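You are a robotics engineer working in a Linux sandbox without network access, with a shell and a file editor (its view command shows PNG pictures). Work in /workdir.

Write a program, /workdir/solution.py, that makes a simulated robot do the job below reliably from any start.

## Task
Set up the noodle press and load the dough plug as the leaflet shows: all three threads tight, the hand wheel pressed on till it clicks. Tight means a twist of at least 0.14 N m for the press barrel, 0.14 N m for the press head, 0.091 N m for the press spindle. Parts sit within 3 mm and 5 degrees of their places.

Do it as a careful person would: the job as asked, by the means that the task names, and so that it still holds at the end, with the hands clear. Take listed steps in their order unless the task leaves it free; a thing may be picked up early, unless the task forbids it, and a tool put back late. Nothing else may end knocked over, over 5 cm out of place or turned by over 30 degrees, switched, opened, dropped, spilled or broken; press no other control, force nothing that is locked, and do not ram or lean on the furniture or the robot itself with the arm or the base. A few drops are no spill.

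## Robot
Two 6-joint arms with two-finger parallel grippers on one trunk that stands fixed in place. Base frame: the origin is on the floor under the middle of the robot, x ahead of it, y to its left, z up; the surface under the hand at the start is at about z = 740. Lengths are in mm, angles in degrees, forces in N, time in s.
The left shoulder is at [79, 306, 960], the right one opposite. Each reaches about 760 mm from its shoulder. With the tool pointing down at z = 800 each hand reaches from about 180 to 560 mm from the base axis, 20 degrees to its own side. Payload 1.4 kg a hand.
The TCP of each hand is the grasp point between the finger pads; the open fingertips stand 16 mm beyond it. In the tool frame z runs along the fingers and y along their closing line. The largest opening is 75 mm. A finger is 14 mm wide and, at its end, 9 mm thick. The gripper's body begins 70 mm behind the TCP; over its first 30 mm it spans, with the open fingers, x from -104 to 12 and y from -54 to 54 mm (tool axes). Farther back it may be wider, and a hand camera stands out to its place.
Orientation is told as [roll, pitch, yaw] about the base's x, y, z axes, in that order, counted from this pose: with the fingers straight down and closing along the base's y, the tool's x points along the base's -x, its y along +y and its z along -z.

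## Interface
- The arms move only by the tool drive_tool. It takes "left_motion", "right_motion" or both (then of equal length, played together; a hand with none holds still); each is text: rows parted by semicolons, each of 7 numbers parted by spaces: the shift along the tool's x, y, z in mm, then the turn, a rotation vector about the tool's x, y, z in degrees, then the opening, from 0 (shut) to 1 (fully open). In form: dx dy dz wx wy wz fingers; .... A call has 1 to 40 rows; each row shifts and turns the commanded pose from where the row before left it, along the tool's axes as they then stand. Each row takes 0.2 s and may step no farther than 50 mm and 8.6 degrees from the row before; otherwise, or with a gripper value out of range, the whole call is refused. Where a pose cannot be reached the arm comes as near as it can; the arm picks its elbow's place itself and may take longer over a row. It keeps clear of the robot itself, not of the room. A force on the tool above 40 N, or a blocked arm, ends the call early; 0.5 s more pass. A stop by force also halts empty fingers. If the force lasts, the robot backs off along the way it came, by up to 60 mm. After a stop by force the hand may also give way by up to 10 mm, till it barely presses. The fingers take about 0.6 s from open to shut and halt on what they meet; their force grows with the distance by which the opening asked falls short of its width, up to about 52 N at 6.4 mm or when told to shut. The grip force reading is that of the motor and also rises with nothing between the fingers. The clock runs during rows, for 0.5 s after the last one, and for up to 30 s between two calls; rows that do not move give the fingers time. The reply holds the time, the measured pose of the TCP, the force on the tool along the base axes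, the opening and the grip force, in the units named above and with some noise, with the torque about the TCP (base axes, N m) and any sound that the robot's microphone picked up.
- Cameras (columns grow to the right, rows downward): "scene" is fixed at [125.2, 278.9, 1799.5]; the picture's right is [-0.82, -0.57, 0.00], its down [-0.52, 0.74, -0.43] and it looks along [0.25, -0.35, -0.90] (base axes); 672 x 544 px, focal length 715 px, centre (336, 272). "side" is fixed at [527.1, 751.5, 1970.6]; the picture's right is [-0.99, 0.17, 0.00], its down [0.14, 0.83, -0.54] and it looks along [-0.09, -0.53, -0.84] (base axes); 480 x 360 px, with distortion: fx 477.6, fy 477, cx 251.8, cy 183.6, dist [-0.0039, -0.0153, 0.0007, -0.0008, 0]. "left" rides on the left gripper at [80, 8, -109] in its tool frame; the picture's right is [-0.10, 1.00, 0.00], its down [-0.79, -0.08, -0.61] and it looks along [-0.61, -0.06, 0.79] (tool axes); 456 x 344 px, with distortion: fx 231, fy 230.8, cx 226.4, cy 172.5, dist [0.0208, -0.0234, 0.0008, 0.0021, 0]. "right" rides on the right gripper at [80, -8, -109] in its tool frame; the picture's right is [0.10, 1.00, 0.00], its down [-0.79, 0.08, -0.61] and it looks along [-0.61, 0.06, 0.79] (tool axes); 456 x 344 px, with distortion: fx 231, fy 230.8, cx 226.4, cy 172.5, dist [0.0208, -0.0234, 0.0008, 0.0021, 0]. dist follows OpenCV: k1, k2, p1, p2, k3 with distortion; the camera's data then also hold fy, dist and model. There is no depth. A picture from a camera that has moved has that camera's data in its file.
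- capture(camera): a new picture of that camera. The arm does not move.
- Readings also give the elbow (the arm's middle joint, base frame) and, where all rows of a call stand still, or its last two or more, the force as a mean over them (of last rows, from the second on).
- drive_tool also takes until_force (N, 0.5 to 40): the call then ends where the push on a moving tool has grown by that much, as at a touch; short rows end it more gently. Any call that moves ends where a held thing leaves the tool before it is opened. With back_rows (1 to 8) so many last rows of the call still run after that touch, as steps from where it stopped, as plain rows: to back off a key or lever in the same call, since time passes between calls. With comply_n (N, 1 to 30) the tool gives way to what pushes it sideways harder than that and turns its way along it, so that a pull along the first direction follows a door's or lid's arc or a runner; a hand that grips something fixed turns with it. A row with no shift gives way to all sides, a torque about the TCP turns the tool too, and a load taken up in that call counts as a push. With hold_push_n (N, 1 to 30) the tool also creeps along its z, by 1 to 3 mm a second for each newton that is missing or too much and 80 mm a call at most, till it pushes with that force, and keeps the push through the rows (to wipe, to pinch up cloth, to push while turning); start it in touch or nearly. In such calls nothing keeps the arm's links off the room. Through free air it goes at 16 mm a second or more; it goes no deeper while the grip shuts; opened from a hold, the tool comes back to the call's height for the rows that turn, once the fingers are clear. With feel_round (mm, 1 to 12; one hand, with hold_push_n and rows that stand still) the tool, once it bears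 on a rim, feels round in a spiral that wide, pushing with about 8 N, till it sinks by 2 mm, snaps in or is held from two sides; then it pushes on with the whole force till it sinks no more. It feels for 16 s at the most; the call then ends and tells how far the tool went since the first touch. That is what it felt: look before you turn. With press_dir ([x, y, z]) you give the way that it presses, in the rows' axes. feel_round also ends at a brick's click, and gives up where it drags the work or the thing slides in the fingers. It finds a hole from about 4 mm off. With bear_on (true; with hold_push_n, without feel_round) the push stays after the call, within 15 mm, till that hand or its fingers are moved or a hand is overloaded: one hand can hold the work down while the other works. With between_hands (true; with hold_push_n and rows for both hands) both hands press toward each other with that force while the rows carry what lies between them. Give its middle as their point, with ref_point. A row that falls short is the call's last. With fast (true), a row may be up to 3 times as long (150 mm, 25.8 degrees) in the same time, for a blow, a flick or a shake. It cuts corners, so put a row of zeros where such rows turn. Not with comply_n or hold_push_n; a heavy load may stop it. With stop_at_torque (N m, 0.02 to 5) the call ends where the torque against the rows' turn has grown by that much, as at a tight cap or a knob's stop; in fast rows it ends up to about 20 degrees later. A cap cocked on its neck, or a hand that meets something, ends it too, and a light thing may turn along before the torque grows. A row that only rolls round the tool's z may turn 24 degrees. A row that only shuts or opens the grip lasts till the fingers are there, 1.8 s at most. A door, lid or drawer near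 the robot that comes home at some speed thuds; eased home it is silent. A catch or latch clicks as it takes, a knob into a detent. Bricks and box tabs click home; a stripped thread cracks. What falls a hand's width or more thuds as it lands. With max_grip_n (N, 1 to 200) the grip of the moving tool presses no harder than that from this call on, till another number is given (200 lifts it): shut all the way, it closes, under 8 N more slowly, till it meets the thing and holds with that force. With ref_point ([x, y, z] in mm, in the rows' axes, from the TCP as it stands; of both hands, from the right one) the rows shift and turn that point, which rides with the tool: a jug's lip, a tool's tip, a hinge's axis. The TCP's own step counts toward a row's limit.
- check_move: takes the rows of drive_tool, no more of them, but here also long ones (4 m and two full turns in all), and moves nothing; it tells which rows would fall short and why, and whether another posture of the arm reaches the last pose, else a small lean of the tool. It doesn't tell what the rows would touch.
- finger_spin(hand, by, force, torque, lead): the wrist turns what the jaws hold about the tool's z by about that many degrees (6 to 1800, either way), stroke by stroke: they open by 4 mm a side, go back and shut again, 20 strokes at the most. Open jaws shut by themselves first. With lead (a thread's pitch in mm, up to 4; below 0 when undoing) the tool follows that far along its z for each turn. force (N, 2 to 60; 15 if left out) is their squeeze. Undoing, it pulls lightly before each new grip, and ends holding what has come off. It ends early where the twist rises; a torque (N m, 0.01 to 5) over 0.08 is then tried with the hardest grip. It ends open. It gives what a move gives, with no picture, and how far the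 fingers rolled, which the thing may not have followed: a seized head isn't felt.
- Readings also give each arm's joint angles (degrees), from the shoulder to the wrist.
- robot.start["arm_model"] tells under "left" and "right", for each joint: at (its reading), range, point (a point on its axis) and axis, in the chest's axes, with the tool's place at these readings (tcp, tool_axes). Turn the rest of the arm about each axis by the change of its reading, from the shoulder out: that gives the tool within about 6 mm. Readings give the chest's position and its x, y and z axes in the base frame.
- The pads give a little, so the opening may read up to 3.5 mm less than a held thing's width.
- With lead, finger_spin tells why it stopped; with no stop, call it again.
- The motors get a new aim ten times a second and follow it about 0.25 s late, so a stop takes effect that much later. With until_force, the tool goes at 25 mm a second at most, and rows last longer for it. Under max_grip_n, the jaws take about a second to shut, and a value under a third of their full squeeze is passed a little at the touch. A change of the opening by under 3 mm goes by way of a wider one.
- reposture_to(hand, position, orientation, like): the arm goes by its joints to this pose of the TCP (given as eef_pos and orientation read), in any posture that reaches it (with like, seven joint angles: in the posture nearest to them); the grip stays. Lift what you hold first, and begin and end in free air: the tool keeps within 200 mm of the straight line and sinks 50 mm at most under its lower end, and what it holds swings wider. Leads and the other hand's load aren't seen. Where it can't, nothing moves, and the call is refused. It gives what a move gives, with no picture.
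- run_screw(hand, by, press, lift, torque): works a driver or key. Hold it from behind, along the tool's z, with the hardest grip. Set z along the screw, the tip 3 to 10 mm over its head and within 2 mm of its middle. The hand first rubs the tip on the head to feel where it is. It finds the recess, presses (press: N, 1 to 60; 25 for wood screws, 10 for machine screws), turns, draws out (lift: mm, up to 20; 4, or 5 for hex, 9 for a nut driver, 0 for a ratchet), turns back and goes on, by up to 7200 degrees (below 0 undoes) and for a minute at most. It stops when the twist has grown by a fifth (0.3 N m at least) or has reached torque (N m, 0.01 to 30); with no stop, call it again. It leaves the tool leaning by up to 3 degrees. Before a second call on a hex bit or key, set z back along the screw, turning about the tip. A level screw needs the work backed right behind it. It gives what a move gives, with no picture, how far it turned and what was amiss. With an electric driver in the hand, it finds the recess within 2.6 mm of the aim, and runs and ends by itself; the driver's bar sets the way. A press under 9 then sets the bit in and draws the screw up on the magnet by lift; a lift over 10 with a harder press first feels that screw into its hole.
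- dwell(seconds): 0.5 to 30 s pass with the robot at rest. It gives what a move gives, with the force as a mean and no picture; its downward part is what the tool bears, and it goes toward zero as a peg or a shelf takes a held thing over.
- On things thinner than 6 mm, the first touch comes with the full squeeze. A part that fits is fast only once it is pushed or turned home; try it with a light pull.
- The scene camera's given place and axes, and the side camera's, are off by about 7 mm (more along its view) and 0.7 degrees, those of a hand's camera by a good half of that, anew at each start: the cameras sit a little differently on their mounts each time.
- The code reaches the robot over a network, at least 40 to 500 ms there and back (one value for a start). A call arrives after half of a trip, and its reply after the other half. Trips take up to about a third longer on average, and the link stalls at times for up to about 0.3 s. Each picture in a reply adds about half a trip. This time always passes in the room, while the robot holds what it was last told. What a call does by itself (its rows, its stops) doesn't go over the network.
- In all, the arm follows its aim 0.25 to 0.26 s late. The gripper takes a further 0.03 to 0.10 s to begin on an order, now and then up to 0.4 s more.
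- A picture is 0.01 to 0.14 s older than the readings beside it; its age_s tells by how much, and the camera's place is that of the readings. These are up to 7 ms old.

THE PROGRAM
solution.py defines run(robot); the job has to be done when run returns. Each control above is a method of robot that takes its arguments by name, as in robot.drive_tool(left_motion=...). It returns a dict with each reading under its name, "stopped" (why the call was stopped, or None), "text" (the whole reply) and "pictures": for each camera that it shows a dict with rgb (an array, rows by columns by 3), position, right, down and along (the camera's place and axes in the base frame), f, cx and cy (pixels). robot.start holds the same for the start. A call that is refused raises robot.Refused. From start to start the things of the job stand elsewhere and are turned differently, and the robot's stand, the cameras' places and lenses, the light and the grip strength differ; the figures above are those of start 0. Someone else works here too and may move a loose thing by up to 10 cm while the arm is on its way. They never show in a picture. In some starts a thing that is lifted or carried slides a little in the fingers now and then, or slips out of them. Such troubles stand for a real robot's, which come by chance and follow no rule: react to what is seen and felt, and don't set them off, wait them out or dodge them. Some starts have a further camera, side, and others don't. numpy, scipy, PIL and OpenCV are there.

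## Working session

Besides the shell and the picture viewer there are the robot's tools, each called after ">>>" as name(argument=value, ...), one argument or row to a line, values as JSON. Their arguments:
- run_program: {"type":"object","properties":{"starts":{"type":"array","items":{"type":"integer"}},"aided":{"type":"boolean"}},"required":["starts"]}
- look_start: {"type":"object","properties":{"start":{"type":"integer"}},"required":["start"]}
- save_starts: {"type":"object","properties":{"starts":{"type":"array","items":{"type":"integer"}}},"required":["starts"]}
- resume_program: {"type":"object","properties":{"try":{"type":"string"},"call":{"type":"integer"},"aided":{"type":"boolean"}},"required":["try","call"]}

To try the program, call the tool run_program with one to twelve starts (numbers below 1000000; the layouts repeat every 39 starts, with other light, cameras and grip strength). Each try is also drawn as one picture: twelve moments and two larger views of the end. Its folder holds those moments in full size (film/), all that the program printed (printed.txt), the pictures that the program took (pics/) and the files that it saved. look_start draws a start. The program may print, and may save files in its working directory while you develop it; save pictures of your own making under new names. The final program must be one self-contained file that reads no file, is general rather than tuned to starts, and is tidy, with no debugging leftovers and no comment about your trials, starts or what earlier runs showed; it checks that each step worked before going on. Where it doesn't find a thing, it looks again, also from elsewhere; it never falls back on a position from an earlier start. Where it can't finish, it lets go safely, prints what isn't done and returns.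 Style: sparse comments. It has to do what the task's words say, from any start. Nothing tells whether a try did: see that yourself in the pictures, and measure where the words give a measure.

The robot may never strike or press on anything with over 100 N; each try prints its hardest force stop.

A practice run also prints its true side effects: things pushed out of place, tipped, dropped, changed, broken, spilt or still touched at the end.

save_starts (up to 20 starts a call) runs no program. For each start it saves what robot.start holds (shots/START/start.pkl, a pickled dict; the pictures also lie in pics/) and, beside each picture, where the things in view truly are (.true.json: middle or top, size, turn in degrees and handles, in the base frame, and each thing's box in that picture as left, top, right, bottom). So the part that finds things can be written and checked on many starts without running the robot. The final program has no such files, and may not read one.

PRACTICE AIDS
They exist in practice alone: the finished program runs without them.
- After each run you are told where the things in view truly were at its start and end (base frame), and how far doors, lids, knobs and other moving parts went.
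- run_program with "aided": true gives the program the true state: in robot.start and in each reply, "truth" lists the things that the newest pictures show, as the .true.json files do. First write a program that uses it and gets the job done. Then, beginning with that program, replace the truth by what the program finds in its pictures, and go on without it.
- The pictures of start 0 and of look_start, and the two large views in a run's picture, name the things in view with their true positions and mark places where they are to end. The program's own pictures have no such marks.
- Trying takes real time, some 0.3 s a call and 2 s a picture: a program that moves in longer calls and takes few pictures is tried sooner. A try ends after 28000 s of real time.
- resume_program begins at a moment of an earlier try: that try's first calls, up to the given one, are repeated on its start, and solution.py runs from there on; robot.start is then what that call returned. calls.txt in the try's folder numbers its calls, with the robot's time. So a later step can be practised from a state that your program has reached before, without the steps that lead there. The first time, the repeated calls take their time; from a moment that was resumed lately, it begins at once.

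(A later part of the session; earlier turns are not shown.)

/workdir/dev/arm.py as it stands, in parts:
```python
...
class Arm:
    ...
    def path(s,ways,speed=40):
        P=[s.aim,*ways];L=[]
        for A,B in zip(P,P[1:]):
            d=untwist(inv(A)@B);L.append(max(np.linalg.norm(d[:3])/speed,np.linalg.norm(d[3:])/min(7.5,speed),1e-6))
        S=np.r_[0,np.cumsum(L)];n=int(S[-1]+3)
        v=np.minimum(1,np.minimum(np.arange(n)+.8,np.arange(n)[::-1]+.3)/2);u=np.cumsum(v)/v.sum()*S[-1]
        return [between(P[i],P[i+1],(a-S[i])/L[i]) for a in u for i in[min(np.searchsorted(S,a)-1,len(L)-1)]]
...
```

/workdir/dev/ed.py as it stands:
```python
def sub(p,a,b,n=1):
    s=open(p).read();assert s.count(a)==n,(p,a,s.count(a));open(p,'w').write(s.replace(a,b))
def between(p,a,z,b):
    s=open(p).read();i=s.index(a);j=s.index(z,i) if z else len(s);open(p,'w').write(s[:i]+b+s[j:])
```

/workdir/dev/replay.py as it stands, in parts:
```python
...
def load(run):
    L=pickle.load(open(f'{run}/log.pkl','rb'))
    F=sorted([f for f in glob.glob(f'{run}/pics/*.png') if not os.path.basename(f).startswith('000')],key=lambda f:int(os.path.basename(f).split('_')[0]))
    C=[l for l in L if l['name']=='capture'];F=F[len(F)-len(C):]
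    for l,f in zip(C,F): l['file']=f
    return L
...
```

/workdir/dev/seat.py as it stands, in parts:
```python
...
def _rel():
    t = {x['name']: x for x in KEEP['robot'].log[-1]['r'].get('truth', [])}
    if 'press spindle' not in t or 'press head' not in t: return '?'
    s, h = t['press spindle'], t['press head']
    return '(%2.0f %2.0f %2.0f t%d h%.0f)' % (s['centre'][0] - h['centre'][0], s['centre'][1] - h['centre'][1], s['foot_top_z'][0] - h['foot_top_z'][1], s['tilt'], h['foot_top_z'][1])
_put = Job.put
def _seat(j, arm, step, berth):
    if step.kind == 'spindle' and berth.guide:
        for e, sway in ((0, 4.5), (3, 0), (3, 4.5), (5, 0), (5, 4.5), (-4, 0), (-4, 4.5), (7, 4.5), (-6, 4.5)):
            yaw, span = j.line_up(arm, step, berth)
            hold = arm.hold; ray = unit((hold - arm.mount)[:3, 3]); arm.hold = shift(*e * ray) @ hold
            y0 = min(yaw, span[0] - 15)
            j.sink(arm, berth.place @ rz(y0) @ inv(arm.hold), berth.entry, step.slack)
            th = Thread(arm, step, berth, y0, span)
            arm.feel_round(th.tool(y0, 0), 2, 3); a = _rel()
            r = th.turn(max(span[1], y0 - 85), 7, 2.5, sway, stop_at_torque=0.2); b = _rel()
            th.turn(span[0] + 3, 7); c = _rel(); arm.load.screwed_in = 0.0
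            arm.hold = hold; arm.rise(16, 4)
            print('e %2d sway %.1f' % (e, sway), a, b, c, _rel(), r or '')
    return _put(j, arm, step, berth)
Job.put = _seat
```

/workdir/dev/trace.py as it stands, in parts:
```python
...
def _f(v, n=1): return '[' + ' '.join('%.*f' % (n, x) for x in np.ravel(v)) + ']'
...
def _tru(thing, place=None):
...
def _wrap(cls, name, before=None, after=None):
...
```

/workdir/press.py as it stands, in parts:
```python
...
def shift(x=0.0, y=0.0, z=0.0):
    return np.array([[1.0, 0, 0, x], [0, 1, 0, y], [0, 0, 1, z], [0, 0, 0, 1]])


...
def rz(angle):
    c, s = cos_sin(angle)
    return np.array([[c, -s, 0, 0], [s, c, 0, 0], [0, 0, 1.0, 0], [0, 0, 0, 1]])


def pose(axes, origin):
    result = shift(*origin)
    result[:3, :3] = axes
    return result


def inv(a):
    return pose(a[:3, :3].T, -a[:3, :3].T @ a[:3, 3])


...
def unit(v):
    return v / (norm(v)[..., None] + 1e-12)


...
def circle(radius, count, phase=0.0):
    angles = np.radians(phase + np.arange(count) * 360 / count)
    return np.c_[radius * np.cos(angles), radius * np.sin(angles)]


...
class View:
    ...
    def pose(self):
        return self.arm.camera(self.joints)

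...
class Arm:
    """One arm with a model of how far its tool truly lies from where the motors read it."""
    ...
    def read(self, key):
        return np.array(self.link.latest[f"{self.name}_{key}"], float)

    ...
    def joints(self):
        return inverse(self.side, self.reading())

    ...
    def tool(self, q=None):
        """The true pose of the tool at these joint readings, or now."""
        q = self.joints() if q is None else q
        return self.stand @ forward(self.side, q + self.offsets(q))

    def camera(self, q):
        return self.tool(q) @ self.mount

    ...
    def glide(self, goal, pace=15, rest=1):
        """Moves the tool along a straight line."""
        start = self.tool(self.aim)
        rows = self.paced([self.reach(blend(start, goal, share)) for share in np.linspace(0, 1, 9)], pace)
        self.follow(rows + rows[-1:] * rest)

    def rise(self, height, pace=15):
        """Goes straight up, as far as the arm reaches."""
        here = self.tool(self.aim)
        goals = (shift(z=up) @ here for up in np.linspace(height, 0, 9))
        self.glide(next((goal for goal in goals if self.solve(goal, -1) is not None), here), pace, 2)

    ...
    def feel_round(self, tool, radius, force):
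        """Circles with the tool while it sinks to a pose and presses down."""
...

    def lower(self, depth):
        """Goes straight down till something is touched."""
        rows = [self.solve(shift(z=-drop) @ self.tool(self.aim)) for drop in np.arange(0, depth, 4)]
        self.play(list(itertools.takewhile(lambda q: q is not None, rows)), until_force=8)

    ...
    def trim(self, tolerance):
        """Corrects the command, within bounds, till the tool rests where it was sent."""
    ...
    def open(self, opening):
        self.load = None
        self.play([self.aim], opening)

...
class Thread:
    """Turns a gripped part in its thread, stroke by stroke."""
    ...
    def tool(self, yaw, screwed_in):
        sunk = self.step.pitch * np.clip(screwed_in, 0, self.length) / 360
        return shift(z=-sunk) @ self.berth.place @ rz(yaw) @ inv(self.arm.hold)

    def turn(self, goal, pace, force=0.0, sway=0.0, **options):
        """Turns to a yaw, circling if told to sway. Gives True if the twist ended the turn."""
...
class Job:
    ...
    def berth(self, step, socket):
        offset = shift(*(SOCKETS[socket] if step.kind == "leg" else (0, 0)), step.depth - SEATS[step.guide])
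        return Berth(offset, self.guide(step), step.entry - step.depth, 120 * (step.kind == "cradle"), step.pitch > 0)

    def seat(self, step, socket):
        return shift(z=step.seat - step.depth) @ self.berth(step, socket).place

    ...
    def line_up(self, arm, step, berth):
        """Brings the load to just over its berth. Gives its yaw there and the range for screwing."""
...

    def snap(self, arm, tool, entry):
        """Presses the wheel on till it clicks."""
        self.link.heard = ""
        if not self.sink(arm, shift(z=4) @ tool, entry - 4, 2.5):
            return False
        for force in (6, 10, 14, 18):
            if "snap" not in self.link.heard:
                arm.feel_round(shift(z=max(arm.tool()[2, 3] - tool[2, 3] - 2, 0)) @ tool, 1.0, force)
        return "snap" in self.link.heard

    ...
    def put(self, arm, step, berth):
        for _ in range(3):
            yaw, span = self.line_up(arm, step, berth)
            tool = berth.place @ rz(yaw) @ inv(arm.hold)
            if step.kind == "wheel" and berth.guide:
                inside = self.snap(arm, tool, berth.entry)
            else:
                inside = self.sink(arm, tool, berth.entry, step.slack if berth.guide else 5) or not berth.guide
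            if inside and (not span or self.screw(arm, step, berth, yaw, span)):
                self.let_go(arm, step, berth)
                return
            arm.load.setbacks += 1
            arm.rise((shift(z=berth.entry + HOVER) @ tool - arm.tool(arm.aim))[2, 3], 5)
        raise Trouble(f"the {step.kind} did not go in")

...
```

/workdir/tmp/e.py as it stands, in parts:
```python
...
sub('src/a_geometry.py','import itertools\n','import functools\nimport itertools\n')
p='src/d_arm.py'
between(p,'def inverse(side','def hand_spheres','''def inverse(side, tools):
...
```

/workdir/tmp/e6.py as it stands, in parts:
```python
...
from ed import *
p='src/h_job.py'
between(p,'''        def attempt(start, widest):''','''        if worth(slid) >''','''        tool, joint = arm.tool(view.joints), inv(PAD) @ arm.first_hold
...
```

>>> run_program(
  starts=[47,84,53,31],
  aided=true,
)

```text
start 47: the program ran to its end; ended at 1463 s after 661 calls; force stops 0; side effects: none; picture: runs/050_start47/film.png
truly, at the start (base frame, mm): press foot middle [483.0, -173.0, 756.0], turned -110.0 degrees; noodle dish middle [342.0, 1.0, 754.0], turned -85.0 degrees; press leg middle [543.0, 157.0, 790.0], turned -91.0 degrees; press leg middle [542.0, 107.0, 790.0], turned -91.0 degrees; press leg middle [541.0, 57.0, 790.0], turned -91.0 degrees; press cradle middle [410.0, 201.0, 748.0], turned -101.0 degrees; noodle die middle [482.0, -499.0, 749.0], turned 173.0 degrees; dough plug middle [312.0, -285.0, 760.0], turned -82.0 degrees; piston middle [303.0, -409.0, 755.0], turned 61.0 degrees; press barrel middle [386.0, -344.0, 778.0], turned 81.0 degrees; press head middle [650.0, -445.0, 757.0], turned 72.0 degrees; press spindle middle [670.0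, 130.0, 767.0], turned 70.0 degrees; hand wheel middle [428.0, -427.0, 753.0], turned 76.0 degrees; chilli paste pot middle [344.0, 405.0, 753.0], turned -90.0 degrees; pot cap middle [434.0, 405.0, 745.0], turned -90.0 degrees; steamed leaf parcel middle [339.0, 533.0, 753.0], turned -93.0 degrees
truly, at the end (base frame, mm): press foot middle [483.0, -173.0, 756.0], turned -110.0 degrees; noodle dish middle [342.0, 1.0, 754.0], turned -85.0 degrees; press leg middle [470.0, -108.0, 798.0], turned -154.0 degrees; press leg middle [432.0, -216.0, 799.0], turned -122.0 degrees; press leg middle [544.0, -195.0, 799.0], turned -144.0 degrees; press cradle middle [498.0, -179.0, 837.0], turned -110.0 degrees; noodle die middle [482.0, -173.0, 846.0], turned -147.0 degrees; dough plug middle [312.0, -285.0, 760.0], turned -82.0 degrees; piston middle [303.0, -409.0, 755.0], turned 61.0 degrees; press barrel middle [482.0, -173.0, 875.0], turned 152.0 degrees; press head middle [482.0, -173.0, 923.0], turned 149.0 degrees; press spindle middle [482.0, -173.0, 954.0], turned 74.0 degrees; hand wheel middle [428.0, -427.0, 753.0], turned 76.0 degrees; chilli paste pot middle [344.0, 405.0, 753.0], turned -90.0 degrees; steamed leaf parcel middle [339.0, 533.0, 753.0], turned -93.0 degrees; dough saucer middle [364.0, -530.0, 747.0], turned -90.0 degrees
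e  0 sway 4.5 (-1 -5  0 t2 h940) ( 0  0 -2 t0 h940) ( 1 -1  3 t0 h940) ( 2 -2 19 t0 h940) 
e  3 sway 0.0 (-3 -4  0 t0 h940) (-5 -4  0 t1 h940) ( 0 -1  5 t1 h940) ( 0 -2 21 t1 h940) 
e  3 sway 4.5 (-3 -5  0 t1 h940) (-5 -2  0 t1 h940) ( 1 -3  5 t0 h940) ( 0 -3 22 t0 h940) 
e  5 sway 0.0 (-5 -7  0 t1 h940) (-9 -1  0 t2 h940) (-1 -5  7 t1 h940) (-1 -5 23 t1 h940) 
e  5 sway 4.5 (-5 -7  0 t1 h940) (-8  0  0 t2 h940) ( 0 -4  6 t1 h940) ( 0 -5 21 t1 h940) 
e -4 sway 0.0 ( 4  1 -1 t2 h940) ( 2  3 -1 t2 h940) ( 4  4 -1 t4 h940) ( 3  3 13 t4 h940) 
e -4 sway 4.5 ( 0 -1 -2 t1 h940) ( 0  0 -2 t0 h940) ( 1  1  3 t1 h940) ( 1  0 18 t1 h940) 
e  7 sway 4.5 (-6 -8  0 t1 h940) (-9  3  0 t1 h940) (-2 -6  6 t1 h940) (-2 -6 23 t1 h940) 
e -6 sway 4.5 ( 0  0 -2 t0 h940) ( 0  0 -2 t0 h940) ( 0  0 -1 t1 h940) ( 4  3 14 t1 h940) 
cpu 180 calls 662

start 84: the program ran to its end; ended at 1390 s after 609 calls; force stops 0; side effects: none; picture: runs/050_start84/film.png
truly, at the start (base frame, mm): press foot middle [363.0, -208.0, 756.0], turned -1.0 degrees; noodle dish middle [399.0, -4.0, 754.0], turned 118.0 degrees; press leg middle [566.0, 264.0, 790.0], turned -87.0 degrees; press leg middle [569.0, 215.0, 790.0], turned -87.0 degrees; press leg middle [571.0, 165.0, 790.0], turned -87.0 degrees; press cradle middle [442.0, 259.0, 748.0], turned -87.0 degrees; noodle die middle [339.0, -375.0, 749.0], turned 108.0 degrees; dough plug middle [324.0, -589.0, 760.0], turned 135.0 degrees; piston middle [441.0, -339.0, 755.0], turned 178.0 degrees; press barrel middle [482.0, -485.0, 778.0], turned 121.0 degrees; press head middle [515.0, -44.0, 757.0], turned 120.0 degrees; press spindle middle [439.0, 97.0, 767.0], turned 31.0 degrees; hand wheel middle [533.0,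 -280.0, 753.0], turned 85.0 degrees; chilli paste pot middle [344.0, 455.0, 753.0], turned -90.0 degrees; pot cap middle [434.0, 455.0, 745.0], turned -90.0 degrees; dough saucer middle [364.0, -480.0, 747.0], turned -90.0 degrees
truly, at the end (base frame, mm): press foot middle [363.0, -208.0, 756.0], turned -1.0 degrees; noodle dish middle [399.0, -4.0, 754.0], turned 118.0 degrees; press leg middle [365.0, -142.0, 798.0], turned -154.0 degrees; press leg middle [306.0, -240.0, 798.0], turned -159.0 degrees; press leg middle [420.0, -242.0, 798.0], turned -137.0 degrees; press cradle middle [377.0, -216.0, 837.0], turned -121.0 degrees; noodle die middle [364.0, -208.0, 846.0], turned 126.0 degrees; dough plug middle [324.0, -589.0, 760.0], turned 135.0 degrees; piston middle [441.0, -339.0, 755.0], turned 178.0 degrees; press barrel middle [363.0, -208.0, 876.0], turned 129.0 degrees; press head middle [363.0, -208.0, 923.0], turned 134.0 degrees; press spindle middle [363.0, -208.0, 954.0], turned 35.0 degrees; hand wheel middle [533.0, -280.0, 753.0], turned 85.0 degrees; chilli paste pot middle [344.0, 455.0, 753.0], turned -90.0 degrees; dough saucer middle [364.0, -480.0, 747.0], turned -90.0 degrees; pot cap middle [434.0, 455.0, 745.0], turned -90.0 degrees
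e  0 sway 4.5 (-3 -3  0 t0 h940) ( 0  0 -2 t0 h940) (-2 -2  2 t1 h940) (-3 -2 18 t1 h940) 
e  3 sway 0.0 (-5 -5  0 t1 h940) (-4 -3  0 t1 h940) ( 0 -4  1 t1 h940) ( 0 -4 17 t1 h940) 
e  3 sway 4.5 (-3 -3  0 t1 h940) (-4 -1  0 t1 h940) (-1 -2  5 t1 h940) ( 0 -2 19 t1 h940) 
e  5 sway 0.0 (-6 -5  0 t2 h940) (-8 -1  0 t1 h940) (-1 -3  5 t0 h940) (-1 -3 21 t0 h940) 
e  5 sway 4.5 (-7 -4  0 t2 h940) (-7  3  0 t1 h940) (-2 -2  4 t1 h940) (-2 -2 22 t1 h940) 
e -4 sway 0.0 (-2  1 -2 t0 h940) ( 0  0 -2 t0 h940) (-1  1 -2 t1 h940) (-2  0 13 t1 h940) 
e -4 sway 4.5 ( 0  0 -1 t0 h940) ( 0  0 -2 t0 h940) ( 0  1 -1 t1 h940) ( 0  0 13 t0 h940) 
e  7 sway 4.5 (-6 -8  0 t2 h940) (-9  0  0 t2 h940) (-2 -6  6 t1 h940) (-2 -8 22 t1 h940) 
e -6 sway 4.5 (-1  0 -1 t0 h940) ( 0  0 -2 t0 h940) ( 0  0 -2 t1 h940) ( 2  3 13 t1 h940) 
cpu 190 calls 610

start 53: the program ran to its end; ended at 1465 s after 626 calls; force stops 0; side effects: none; picture: runs/050_start53/film.png
truly, at the start (base frame, mm): press foot middle [393.0, -55.0, 756.0], turned -10.0 degrees; noodle dish middle [268.0, 167.0, 754.0], turned -51.0 degrees; press leg middle [421.0, 245.0, 790.0], turned -80.0 degrees; press leg middle [429.0, 196.0, 790.0], turned -80.0 degrees; press leg middle [438.0, 146.0, 790.0], turned -80.0 degrees; press cradle middle [258.0, 323.0, 748.0], turned 11.0 degrees; noodle die middle [221.0, -83.0, 749.0], turned -70.0 degrees; dough plug middle [490.0, -338.0, 760.0], turned 29.0 degrees; piston middle [285.0, -331.0, 755.0], turned -14.0 degrees; press barrel middle [257.0, -240.0, 778.0], turned -174.0 degrees; press head middle [364.0, -334.0, 757.0], turned -177.0 degrees; press spindle middle [434.0, 318.0, 767.0], turned 68.0 degrees; hand wheel middle [387.0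, -221.0, 753.0], turned -89.0 degrees; chilli paste pot middle [244.0, 505.0, 753.0], turned -90.0 degrees; pot cap middle [334.0, 505.0, 745.0], turned -90.0 degrees; thumb nut middle [439.0, 510.0, 748.0], turned -90.0 degrees
truly, at the end (base frame, mm): press foot middle [393.0, -55.0, 756.0], turned -10.0 degrees; noodle dish middle [268.0, 167.0, 754.0], turned -51.0 degrees; press leg middle [405.0, 11.0, 799.0], turned -114.0 degrees; press leg middle [331.0, -77.0, 799.0], turned -84.0 degrees; press leg middle [444.0, -97.0, 798.0], turned -127.0 degrees; press cradle middle [396.0, -38.0, 837.0], turned -10.0 degrees; noodle die middle [393.0, -54.0, 846.0], turned -21.0 degrees; dough plug middle [490.0, -338.0, 760.0], turned 29.0 degrees; piston middle [285.0, -331.0, 755.0], turned -14.0 degrees; press barrel middle [393.0, -54.0, 876.0], turned 166.0 degrees; press head middle [393.0, -54.0, 923.0], turned -84.0 degrees; press spindle middle [393.0, -54.0, 954.0], turned 57.0 degrees; hand wheel middle [387.0, -221.0, 753.0], turned -89.0 degrees; dough saucer middle [264.0, -430.0, 747.0], turned -90.0 degrees; chilli paste pot middle [244.0, 505.0, 753.0], turned -90.0 degrees; pot cap middle [334.0, 505.0, 745.0], turned -90.0 degrees
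e  0 sway 4.5 (-2  0 -2 t1 h940) ( 0  0 -2 t0 h940) ( 1  0  0 t1 h940) ( 0  0 16 t1 h940) 
e  3 sway 0.0 (-4  2  0 t1 h940) (-1  2 -2 t1 h940) (-1  2  3 t1 h940) (-1  1 19 t1 h940) 
e  3 sway 4.5 (-4  3  0 t1 h940) ( 0  0 -2 t0 h940) ( 0  0  0 t2 h940) (-1  2 16 t2 h940) 
e  5 sway 0.0 (-6  5  0 t1 h940) (-5  7  0 t1 h940) (-3  3  5 t1 h940) (-3  3 20 t1 h940) 
e  5 sway 4.5 (-5  4  0 t1 h940) (-4  5  0 t1 h940) (-2  2  6 t1 h940) (-3  2 20 t0 h940) 
e -4 sway 0.0 ( 0  0 -1 t0 h940) ( 0  0 -2 t0 h940) ( 1  0 -1 t1 h940) ( 3 -2 14 t1 h940) 
e -4 sway 4.5 ( 5 -2  0 t1 h940) ( 5 -3  0 t1 h940) ( 9 -2  0 t1 h940) ( 7  0 11 t0 h940) 
e  7 sway 4.5 (-7  5  0 t1 h940) (-4  8  0 t2 h940) (-5  3  7 t1 h940) (-5  4 23 t1 h940) 
e -6 sway 4.5 ( 3 -1 -2 t0 h940) ( 0  0 -2 t0 h940) ( 1  0 -1 t1 h940) ( 3  0 13 t1 h940) 
cpu 170 calls 627

start 31: the program ran to its end; ended at 1645 s after 670 calls; force stops 0; side effects: none; picture: runs/050_start31/film.png
truly, at the start (base frame, mm): press foot middle [403.0, -166.0, 756.0], turned -94.0 degrees; noodle dish middle [357.0, 0.0, 754.0], turned 67.0 degrees; press leg middle [563.0, 121.0, 790.0], turned -103.0 degrees; press leg middle [552.0, 72.0, 790.0], turned -103.0 degrees; press leg middle [541.0, 23.0, 790.0], turned -103.0 degrees; press cradle middle [400.0, 172.0, 748.0], turned 91.0 degrees; noodle die middle [540.0, -325.0, 749.0], turned -169.0 degrees; dough plug middle [519.0, -609.0, 760.0], turned -58.0 degrees; piston middle [549.0, -243.0, 755.0], turned -119.0 degrees; press barrel middle [497.0, -512.0, 778.0], turned -51.0 degrees; press head middle [431.0, -400.0, 757.0], turned 51.0 degrees; press spindle middle [734.0, 124.0, 767.0], turned 84.0 degrees; hand wheel middle [600.0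, -432.0, 753.0], turned 171.0 degrees; dough saucer middle [364.0, -530.0, 747.0], turned -90.0 degrees; pin rack middle [546.0, 48.0, 753.0], turned -103.0 degrees
truly, at the end (base frame, mm): press foot middle [403.0, -166.0, 756.0], turned -94.0 degrees; noodle dish middle [357.0, 0.0, 754.0], turned 67.0 degrees; press leg middle [375.0, -106.0, 799.0], turned -133.0 degrees; press leg middle [366.0, -220.0, 799.0], turned -144.0 degrees; press leg middle [470.0, -170.0, 799.0], turned -128.0 degrees; press cradle middle [397.0, -150.0, 837.0], turned 25.0 degrees; noodle die middle [404.0, -165.0, 846.0], turned -155.0 degrees; dough plug middle [519.0, -609.0, 760.0], turned -58.0 degrees; piston middle [549.0, -243.0, 755.0], turned -119.0 degrees; press barrel middle [404.0, -165.0, 876.0], turned -3.0 degrees; press head middle [404.0, -165.0, 923.0], turned 110.0 degrees; press spindle middle [404.0, -165.0, 954.0], turned 115.0 degrees; hand wheel middle [600.0, -432.0, 753.0], turned 171.0 degrees; chilli paste pot middle [344.0, 405.0, 753.0], turned -90.0 degrees; steamed leaf parcel middle [339.0, 533.0, 753.0], turned -93.0 degrees; dough saucer middle [364.0, -530.0, 747.0], turned -90.0 degrees
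e  0 sway 4.5 ( 0  0 -1 t0 h940) ( 0  0 -2 t0 h940) ( 0  0  7 t1 h940) ( 0 -2 22 t1 h940) 
e  3 sway 0.0 (-4  3  0 t1 h940) ( 0  0 -2 t0 h940) (-2  1  3 t1 h940) (-2  0 19 t1 h940) 
e  3 sway 4.5 (-2  1 -2 t6 h940) ( 1  3 -2 t6 h940) ( 1  0  3 t6 h940) ( 0 -1 18 t6 h940) 
e  5 sway 0.0 (-7  2 -1 t4 h940) (-6  2 -1 t5 h940) (-2 -1  1 t6 h940) (-2 -1 19 t6 h940) 
e  5 sway 4.5 (-8  3 -1 t4 h940) (-7  6 -1 t4 h940) (-3  0  5 t4 h940) (-4  0 22 t4 h940) 
e -4 sway 0.0 ( 0  0 -1 t0 h940) ( 0  0 -2 t0 h940) ( 5 -1  3 t1 h940) ( 5 -1 19 t1 h940) 
e -4 sway 4.5 ( 0  0 -1 t0 h940) ( 0  0 -2 t0 h940) ( 1  0  0 t0 h940) ( 2 -3 18 t1 h940) 
e  7 sway 4.5 (-9  3  0 t1 h940) (-8  3  0 t2 h940) (-6  1  1 t1 h940) (-5 -1 17 t1 h940) 
e -6 sway 4.5 ( 1 -3 -1 t1 h940) (-1 -2 -1 t1 h940) ( 6  0  1 t1 h940) ( 6 -2 16 t1 h940) 
cpu 197 calls 671
```

```bash
cd /workdir && cp tmp/src_048/h_job.py src/h_job.py && cp tmp/src_048/g_plan.py src/g_plan.py && python - <<'EOF'
import sys;sys.path.insert(0,'dev')
from ed import *
sub('src/d_arm.py','''    def lower(self, depth):''','''    def touch(self, tool, margin):
        """Lets the tool down lightly on what is within a margin of this pose. Gives how far over it the tool stops."""
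        self.glide(shift(z=margin + 1) @ tool, 5)
        self.trim(0.6)
        self.feel_round(shift(z=-margin - 2.5) @ tool, 1, 0)
        return (self.tool() - tool)[2, 3]

    def lower(self, depth):''')
sub('src/h_job.py','''    def snap(self, arm, tool, entry):''','''    def seek(self, arm, rim):
        """Feels for a shallow hole. The load's pose on its rim is given.

        A picture tells distance poorly. A touch beside the hole shows the error, and the height to compare with.
        """
        x, y, z = unit((arm.tool() @ arm.hold - arm.camera(arm.joints()))[:3, 3])
        height = arm.touch(shift(*7.5 * unit(np.array([-y, x]))) @ rim @ inv(arm.hold), 4)
        error = np.r_[np.array([x, y]) * z / (z * z + 0.06) * (height + 0.4), height]
        arm.hold = arm.hold @ shift(*-error @ rim[:3, :3])
        for offset in ((0, 0), *circle(2.5, 5)):
            if arm.touch(shift(*offset) @ rim @ inv(arm.hold), 2) < -0.7:
                return True
        return False

    def snap(self, arm, tool, entry):''')
sub('src/h_job.py','''                inside = self.snap(arm, tool, berth.entry)
''','''                inside = self.snap(arm, tool, berth.entry)
            elif step.kind == "spindle" and berth.guide:
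                inside = self.seek(arm, shift(z=berth.entry) @ berth.place @ rz(yaw))
''')
s=open('dev/seat.py').read()
i=s.index('_put = Job.put')
s=s[:i]+'''_put = Job.put
_touch = Arm.touch; _T = []
def _t(a, tool, m):
    h = _touch(a, tool, m); _T.append('%.1f%s%s' % (h, _f((a.tool() - tool)[:2, 3]), _rel()[:-6] + ')')); return h
Arm.touch = _t
def _seat(j, arm, step, berth):
    if step.kind == 'spindle' and berth.guide:
        for e in (0, 3, -3, 0, -5, 2):
            yaw, span = j.line_up(arm, step, berth)
            hold = arm.hold; ray = unit((hold - arm.mount)[:3, 3]); arm.hold = shift(*e * ray) @ hold
            y0 = min(yaw, span[0] - 15); _T.clear()
            arm.glide(shift(z=11) @ berth.place @ rz(y0) @ inv(arm.hold))
            ok = j.seek(arm, shift(z=berth.entry) @ berth.place @ rz(y0))
            th = Thread(arm, step, berth, y0, span)
            arm.feel_round(th.tool(y0, 0), 2, 3); a = _rel()
            r = th.turn(max(span[1], y0 - 85), 7, 2.5, stop_at_torque=0.2); b = _rel()
            th.turn(span[0] + 3, 7); arm.load.screwed_in = 0.0
            arm.hold = hold; arm.rise(16, 4)
            print('e %2d' % e, ok, *_T, '|', a, b, r or '')
    return _put(j, arm, step, berth)
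Job.put = _seat
'''
open('dev/seat.py','w').write(s)
EOF
grep -n "def circle" -A4 src/a_geometry.py; grep -n "^def shift" -A4 src/a_geometry.py; python build.py hook trace wraps seat && awk 'length>120' press.py; python -c "import press"
```

```text
107:def circle(radius, count, phase=0.0):
108-    angles = np.radians(phase + np.arange(count) * 360 / count)
109-    return np.c_[radius * np.cos(angles), radius * np.sin(angles)]
110-
111-
25:def shift(x=0.0, y=0.0, z=0.0):
26-    return np.array([[1.0, 0, 0, x], [0, 1, 0, y], [0, 0, 1, z], [0, 0, 0, 1]])
27-
28-
29-def cos_sin(angle):
```

>>> run_program(
  starts=[47,84,53,31],
  aided=true,
)

```text
start 47: the program ran to its end; ended at 1311 s after 629 calls; force stops 0; side effects: none; picture: runs/051_start47/film.png
truly, at the start (base frame, mm): press foot middle [483.0, -173.0, 756.0], turned -110.0 degrees; noodle dish middle [342.0, 1.0, 754.0], turned -85.0 degrees; press leg middle [543.0, 157.0, 790.0], turned -91.0 degrees; press leg middle [542.0, 107.0, 790.0], turned -91.0 degrees; press leg middle [541.0, 57.0, 790.0], turned -91.0 degrees; press cradle middle [410.0, 201.0, 748.0], turned -101.0 degrees; noodle die middle [482.0, -499.0, 749.0], turned 173.0 degrees; dough plug middle [312.0, -285.0, 760.0], turned -82.0 degrees; piston middle [303.0, -409.0, 755.0], turned 61.0 degrees; press barrel middle [386.0, -344.0, 778.0], turned 81.0 degrees; press head middle [650.0, -445.0, 757.0], turned 72.0 degrees; press spindle middle [670.0, 130.0, 767.0], turned 70.0 degrees; hand wheel middle [428.0, -427.0, 753.0], turned 76.0 degrees; chilli paste pot middle [344.0, 405.0, 753.0], turned -90.0 degrees; pot cap middle [434.0, 405.0, 745.0], turned -90.0 degrees; steamed leaf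 parcel middle [339.0, 533.0, 753.0], turned -93.0 degrees
truly, at the end (base frame, mm): press foot middle [483.0, -173.0, 756.0], turned -110.0 degrees; noodle dish middle [342.0, 1.0, 754.0], turned -85.0 degrees; press leg middle [471.0, -107.0, 799.0], turned -124.0 degrees; press leg middle [431.0, -215.0, 799.0], turned -121.0 degrees; press leg middle [544.0, -195.0, 799.0], turned -145.0 degrees; press cradle middle [497.0, -178.0, 837.0], turned -111.0 degrees; noodle die middle [482.0, -172.0, 846.0], turned -147.0 degrees; dough plug middle [312.0, -285.0, 760.0], turned -82.0 degrees; piston middle [303.0, -409.0, 755.0], turned 61.0 degrees; press barrel middle [482.0, -172.0, 876.0], turned 141.0 degrees; press head middle [482.0, -172.0, 923.0], turned 150.0 degrees; press spindle middle [482.0, -172.0, 954.0], turned 75.0 degrees; hand wheel middle [428.0, -427.0, 753.0], turned 76.0 degrees; chilli paste pot middle [344.0, 405.0, 753.0], turned -90.0 degrees; steamed leaf parcel middle [339.0, 533.0, 753.0], turned -93.0 degrees; dough saucer middle [364.0, -530.0, 747.0], turned -90.0 degrees
e  0 True -1.5[-1.2 0.3](-8  2  0 t0) -1.6[-0.1 -0.3]( 0  0 -2 t0) | ( 0  0 -2 t0 h940) (-1  0 -2 t0 h940) 
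e  3 True -3.8[0.2 0.7](-7  0  0 t0) -1.8[-0.1 -0.2](-1  0 -2 t0) | ( 0  0 -2 t0 h940) ( 0  0 -2 t0 h940) 
e -3 True 0.1[-0.2 0.5](-6  5  0 t1) -1.3[-0.8 -0.2]( 0  0 -2 t0) | ( 0  0 -2 t0 h940) ( 0  0 -2 t0 h940) 
e  0 True -1.8[-1.3 0.5](-8  2  0 t1) -1.7[-0.5 -0.1]( 0  0 -2 t0) | (-1  0 -2 t0 h940) ( 0  0 -2 t0 h940) 
e -5 True 2.5[0.1 -0.2](-3  6  0 t1) -1.5[-0.2 -0.9]( 0  0 -2 t0) | ( 0 -1 -2 t0 h940) ( 0  0 -2 t0 h940) 
e  2 True -3.0[0.7 0.2](-7  0  0 t0) -1.6[-0.2 -0.3]( 0  0 -2 t0) | ( 0  0 -2 t0 h940) ( 0 -1 -3 t0 h940) 
cpu 139 calls 630

start 84: the program ran to its end; ended at 1209 s after 560 calls; force stops 0; side effects: none; picture: runs/051_start84/film.png
truly, at the start (base frame, mm): press foot middle [363.0, -208.0, 756.0], turned -1.0 degrees; noodle dish middle [399.0, -4.0, 754.0], turned 118.0 degrees; press leg middle [566.0, 264.0, 790.0], turned -87.0 degrees; press leg middle [569.0, 215.0, 790.0], turned -87.0 degrees; press leg middle [571.0, 165.0, 790.0], turned -87.0 degrees; press cradle middle [442.0, 259.0, 748.0], turned -87.0 degrees; noodle die middle [339.0, -375.0, 749.0], turned 108.0 degrees; dough plug middle [324.0, -589.0, 760.0], turned 135.0 degrees; piston middle [441.0, -339.0, 755.0], turned 178.0 degrees; press barrel middle [482.0, -485.0, 778.0], turned 121.0 degrees; press head middle [515.0, -44.0, 757.0], turned 120.0 degrees; press spindle middle [439.0, 97.0, 767.0], turned 31.0 degrees; hand wheel middle [533.0, -280.0, 753.0], turned 85.0 degrees; chilli paste pot middle [344.0, 455.0, 753.0], turned -90.0 degrees; pot cap middle [434.0, 455.0, 745.0], turned -90.0 degrees; dough saucer middle [364.0, -480.0, 747.0], turned -90.0 degrees
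truly, at the end (base frame, mm): press foot middle [363.0, -208.0, 756.0], turned -1.0 degrees; noodle dish middle [399.0, -4.0, 754.0], turned 118.0 degrees; press leg middle [365.0, -142.0, 799.0], turned -149.0 degrees; press leg middle [306.0, -240.0, 798.0], turned -157.0 degrees; press leg middle [420.0, -242.0, 798.0], turned -141.0 degrees; press cradle middle [377.0, -216.0, 837.0], turned -122.0 degrees; noodle die middle [364.0, -207.0, 846.0], turned 127.0 degrees; dough plug middle [324.0, -589.0, 760.0], turned 135.0 degrees; piston middle [441.0, -339.0, 755.0], turned 178.0 degrees; press barrel middle [363.0, -208.0, 876.0], turned 128.0 degrees; press head middle [363.0, -208.0, 923.0], turned 130.0 degrees; press spindle middle [363.0, -208.0, 954.0], turned 56.0 degrees; hand wheel middle [533.0, -280.0, 753.0], turned 85.0 degrees; chilli paste pot middle [344.0, 455.0, 753.0], turned -90.0 degrees; dough saucer middle [364.0, -480.0, 747.0], turned -90.0 degrees; pot cap middle [434.0, 455.0, 745.0], turned -90.0 degrees
e  0 True -2.6[0.4 0.7](-8  3  0 t0) -1.0[-0.5 -0.3]( 0  0 -1 t0) | ( 0  0 -1 t0 h940) ( 0  0 -2 t0 h940) 
e  3 True -4.1[-0.3 0.5](-9 -2  0 t1) -1.9[0.2 1.0]( 0  0 -2 t0) | ( 0  0 -2 t0 h940) ( 0  0 -3 t0 h940) 
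e -3 True -0.1[-0.1 0.9](-8  4  0 t1) -1.6[0.6 -0.3]( 0  0 -2 t0) | ( 0  0 -2 t0 h940) ( 0  0 -3 t0 h940) 
e  0 True -2.7[-1.3 0.8](-10  2  0 t0) -1.4[0.1 -0.7]( 0  0 -2 t0) | ( 0  0 -2 t0 h940) ( 0  0 -2 t0 h940) 
e -5 True 1.2[-0.4 0.7](-8  4  0 t1) -1.3[-0.5 -0.4]( 0  0 -2 t0) | ( 0  0 -2 t0 h940) ( 0  0 -2 t0 h940) 
e  2 True -4.0[-1.1 0.5](-10  0  0 t0) -1.2[0.2 -0.7](-1 -1 -2 t0) | (-1  0 -2 t0 h940) ( 0  0 -2 t0 h940) 
cpu 132 calls 561

start 53: the program ran to its end; ended at 1400 s after 648 calls; force stops 0; side effects: none; picture: runs/051_start53/film.png
truly, at the start (base frame, mm): press foot middle [393.0, -55.0, 756.0], turned -10.0 degrees; noodle dish middle [268.0, 167.0, 754.0], turned -51.0 degrees; press leg middle [421.0, 245.0, 790.0], turned -80.0 degrees; press leg middle [429.0, 196.0, 790.0], turned -80.0 degrees; press leg middle [438.0, 146.0, 790.0], turned -80.0 degrees; press cradle middle [258.0, 323.0, 748.0], turned 11.0 degrees; noodle die middle [221.0, -83.0, 749.0], turned -70.0 degrees; dough plug middle [490.0, -338.0, 760.0], turned 29.0 degrees; piston middle [285.0, -331.0, 755.0], turned -14.0 degrees; press barrel middle [257.0, -240.0, 778.0], turned -174.0 degrees; press head middle [364.0, -334.0, 757.0], turned -177.0 degrees; press spindle middle [434.0, 318.0, 767.0], turned 68.0 degrees; hand wheel middle [387.0, -221.0, 753.0], turned -89.0 degrees; chilli paste pot middle [244.0, 505.0, 753.0], turned -90.0 degrees; pot cap middle [334.0, 505.0, 745.0], turned -90.0 degrees; thumb nut middle [439.0, 510.0, 748.0], turned -90.0 degrees
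truly, at the end (base frame, mm): press foot middle [393.0, -55.0, 756.0], turned -10.0 degrees; noodle dish middle [268.0, 167.0, 754.0], turned -51.0 degrees; press leg middle [406.0, 9.0, 799.0], turned -112.0 degrees; press leg middle [332.0, -78.0, 799.0], turned -90.0 degrees; press leg middle [444.0, -98.0, 799.0], turned -127.0 degrees; press cradle middle [397.0, -40.0, 837.0], turned -11.0 degrees; noodle die middle [394.0, -56.0, 846.0], turned -21.0 degrees; dough plug middle [490.0, -338.0, 760.0], turned 29.0 degrees; piston middle [285.0, -331.0, 755.0], turned -14.0 degrees; press barrel middle [394.0, -56.0, 875.0], turned 175.0 degrees; press head middle [394.0, -56.0, 923.0], turned -84.0 degrees; press spindle middle [394.0, -56.0, 954.0], turned 47.0 degrees; hand wheel middle [387.0, -221.0, 753.0], turned -89.0 degrees; dough saucer middle [264.0, -430.0, 747.0], turned -90.0 degrees; chilli paste pot middle [244.0, 505.0, 753.0], turned -90.0 degrees; pot cap middle [334.0, 505.0, 745.0], turned -90.0 degrees
e  0 True 0.9[-0.2 0.3]( 1  7  0 t0) -1.6[-0.2 -0.8]( 0  1 -2 t0) | ( 0  0 -2 t0 h940) ( 0  0 -2 t0 h940) 
e  3 True -1.1[0.1 -0.6]( 0  8  0 t1) -1.3[1.0 -0.8]( 0  0 -2 t0) | ( 0  0 -2 t0 h940) ( 0  0 -2 t0 h940) 
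e -3 True 2.5[-0.0 1.2]( 4  8  0 t1) -0.7[-0.6 -0.3]( 0  0 -2 t0) | ( 0  0 -2 t0 h940) ( 0  0 -2 t0 h940) 
e  0 True 0.8[-0.4 0.0]( 3  8  0 t0) -1.5[0.1 -1.2]( 0  0 -2 t0) | ( 0  0 -2 t0 h940) ( 0  0 -2 t0 h940) 
e -5 False 4.0[0.6 -0.5]( 6  6  0 t1) -0.6[0.7 0.2]( 0  0 -2 t0) -0.4[-0.6 0.7]( 0  0 -1 t0) -0.3[0.6 0.5]( 1  2 -2 t1) -0.5[1.4 -1.7]( 0  0 -2 t0) 1.1[-0.4 0.9](-1  0 -1 t3) -0.3[-0.2 0.7]( 0  1 -2 t0) | ( 1  0 -2 t0 h940) ( 0  0 -2 t0 h940) 
e  2 True -0.5[-0.2 1.0]( 1  7  0 t1) -1.7[0.2 -0.9]( 0  0 -2 t0) | (-1  0 -2 t0 h940) ( 0  0 -2 t0 h940) 
cpu 137 calls 649

start 31: the program ran to its end; ended at 1525 s after 648 calls; force stops 0; side effects: none; picture: runs/051_start31/film.png
truly, at the start (base frame, mm): press foot middle [403.0, -166.0, 756.0], turned -94.0 degrees; noodle dish middle [357.0, 0.0, 754.0], turned 67.0 degrees; press leg middle [563.0, 121.0, 790.0], turned -103.0 degrees; press leg middle [552.0, 72.0, 790.0], turned -103.0 degrees; press leg middle [541.0, 23.0, 790.0], turned -103.0 degrees; press cradle middle [400.0, 172.0, 748.0], turned 91.0 degrees; noodle die middle [540.0, -325.0, 749.0], turned -169.0 degrees; dough plug middle [519.0, -609.0, 760.0], turned -58.0 degrees; piston middle [549.0, -243.0, 755.0], turned -119.0 degrees; press barrel middle [497.0, -512.0, 778.0], turned -51.0 degrees; press head middle [431.0, -400.0, 757.0], turned 51.0 degrees; press spindle middle [734.0, 124.0, 767.0], turned 84.0 degrees; hand wheel middle [600.0, -432.0, 753.0], turned 171.0 degrees; dough saucer middle [364.0, -530.0, 747.0], turned -90.0 degrees; pin rack middle [546.0, 48.0, 753.0], turned -103.0 degrees
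truly, at the end (base frame, mm): press foot middle [403.0, -166.0, 756.0], turned -94.0 degrees; noodle dish middle [357.0, 0.0, 754.0], turned 67.0 degrees; press leg middle [375.0, -106.0, 799.0], turned -140.0 degrees; press leg middle [367.0, -220.0, 798.0], turned -154.0 degrees; press leg middle [470.0, -170.0, 799.0], turned -135.0 degrees; press cradle middle [397.0, -150.0, 837.0], turned 25.0 degrees; noodle die middle [403.0, -165.0, 846.0], turned -155.0 degrees; dough plug middle [519.0, -609.0, 760.0], turned -58.0 degrees; piston middle [549.0, -243.0, 755.0], turned -119.0 degrees; press barrel middle [404.0, -165.0, 876.0], turned 4.0 degrees; press head middle [404.0, -165.0, 923.0], turned 108.0 degrees; press spindle middle [404.0, -165.0, 954.0], turned 109.0 degrees; hand wheel middle [600.0, -432.0, 753.0], turned 171.0 degrees; chilli paste pot middle [344.0, 405.0, 753.0], turned -90.0 degrees; steamed leaf parcel middle [339.0, 533.0, 753.0], turned -93.0 degrees; dough saucer middle [364.0, -530.0, 747.0], turned -90.0 degrees
e  0 True 0.3[1.3 -0.8]( 1  7  0 t1) -1.2[-0.2 -1.4]( 0  0 -1 t0) | ( 0  0 -1 t0 h940) ( 0  0 -2 t0 h940) 
e  3 True -0.3[1.5 -0.3](-2  8  0 t1) -0.1[0.2 -1.2](-4  1  0 t1) -1.1[1.1 -0.8]( 0  0 -1 t0) | ( 0  0 -1 t0 h940) (-1  0 -2 t0 h940) 
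e -3 True 1.4[1.4 -1.2]( 4  5  0 t1) -1.5[0.3 -0.7]( 0  0 -1 t0) | ( 0  0 -1 t0 h940) ( 0  0 -2 t0 h940) 
e  0 True 0.4[0.9 -0.3]( 1  6  0 t1) -1.2[0.4 -0.9](-3  0 -2 t0) | ( 0  0 -1 t0 h940) (-1  0 -2 t0 h940) 
e -5 True 1.4[0.6 -1.2]( 5  4  0 t1) -1.1[-0.3 -0.3]( 0  0 -2 t0) | ( 0  0 -2 t0 h940) ( 0  0 -2 t0 h940) 
e  2 True 0.5[1.3 -0.7]( 0  7  0 t1) -0.1[-0.1 -1.6](-6  0  0 t1) -1.1[2.5 -0.8](-1  0 -2 t0) | ( 0  0 -1 t0 h940) ( 0  0 -2 t0 h940) 
cpu 149 calls 649
```

```bash
cd /workdir && python - <<'EOF'
import sys;sys.path.insert(0,'dev')
from ed import *
between('src/h_job.py','    def seek(self, arm, rim):','    def snap(','''    def seek(self, arm, rim):
        """Feels for the spindle's shallow hole. rim is the load's pose when it is level with the hole's edge.

        A picture tells distance poorly. A touch beside the hole shows that error, and the height to compare with.
        """
        sight = unit((arm.tool() @ arm.hold - arm.camera(arm.joints()))[:3, 3])
        beside = 7.5 * unit(np.array([-sight[1], sight[0]]))
        height = arm.touch(shift(*beside) @ rim @ inv(arm.hold), 4)
        error = np.r_[sight[:2] * (height + 0.4) * sight[2] / (sight[2] ** 2 + 0.06), height]
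        arm.hold = arm.hold @ shift(*-error @ rim[:3, :3])
        return any(arm.touch(shift(*offset) @ rim @ inv(arm.hold), 2) < -0.55 for offset in ((0, 0), *circle(2.5, 5)))

''')
s=open('dev/wraps.py').read()
s+='''_wrap(Arm, 'touch', None, lambda r, a, tool, m: '%.1f off%s %s' % (r, _f((a.tool() - tool)[:2, 3]), _tru(a.load, a.tool() @ a.hold)))
_wrap(Job, 'seek', None, lambda r, *a: r or '!! False')
_wrap(Arm, 'restate', lambda a: '!! bias')
'''
open('dev/wraps.py','w').write(s)
EOF
python build.py hook trace wraps && awk 'length>120' press.py; python -c "import press"
```

```text
(no output)
```

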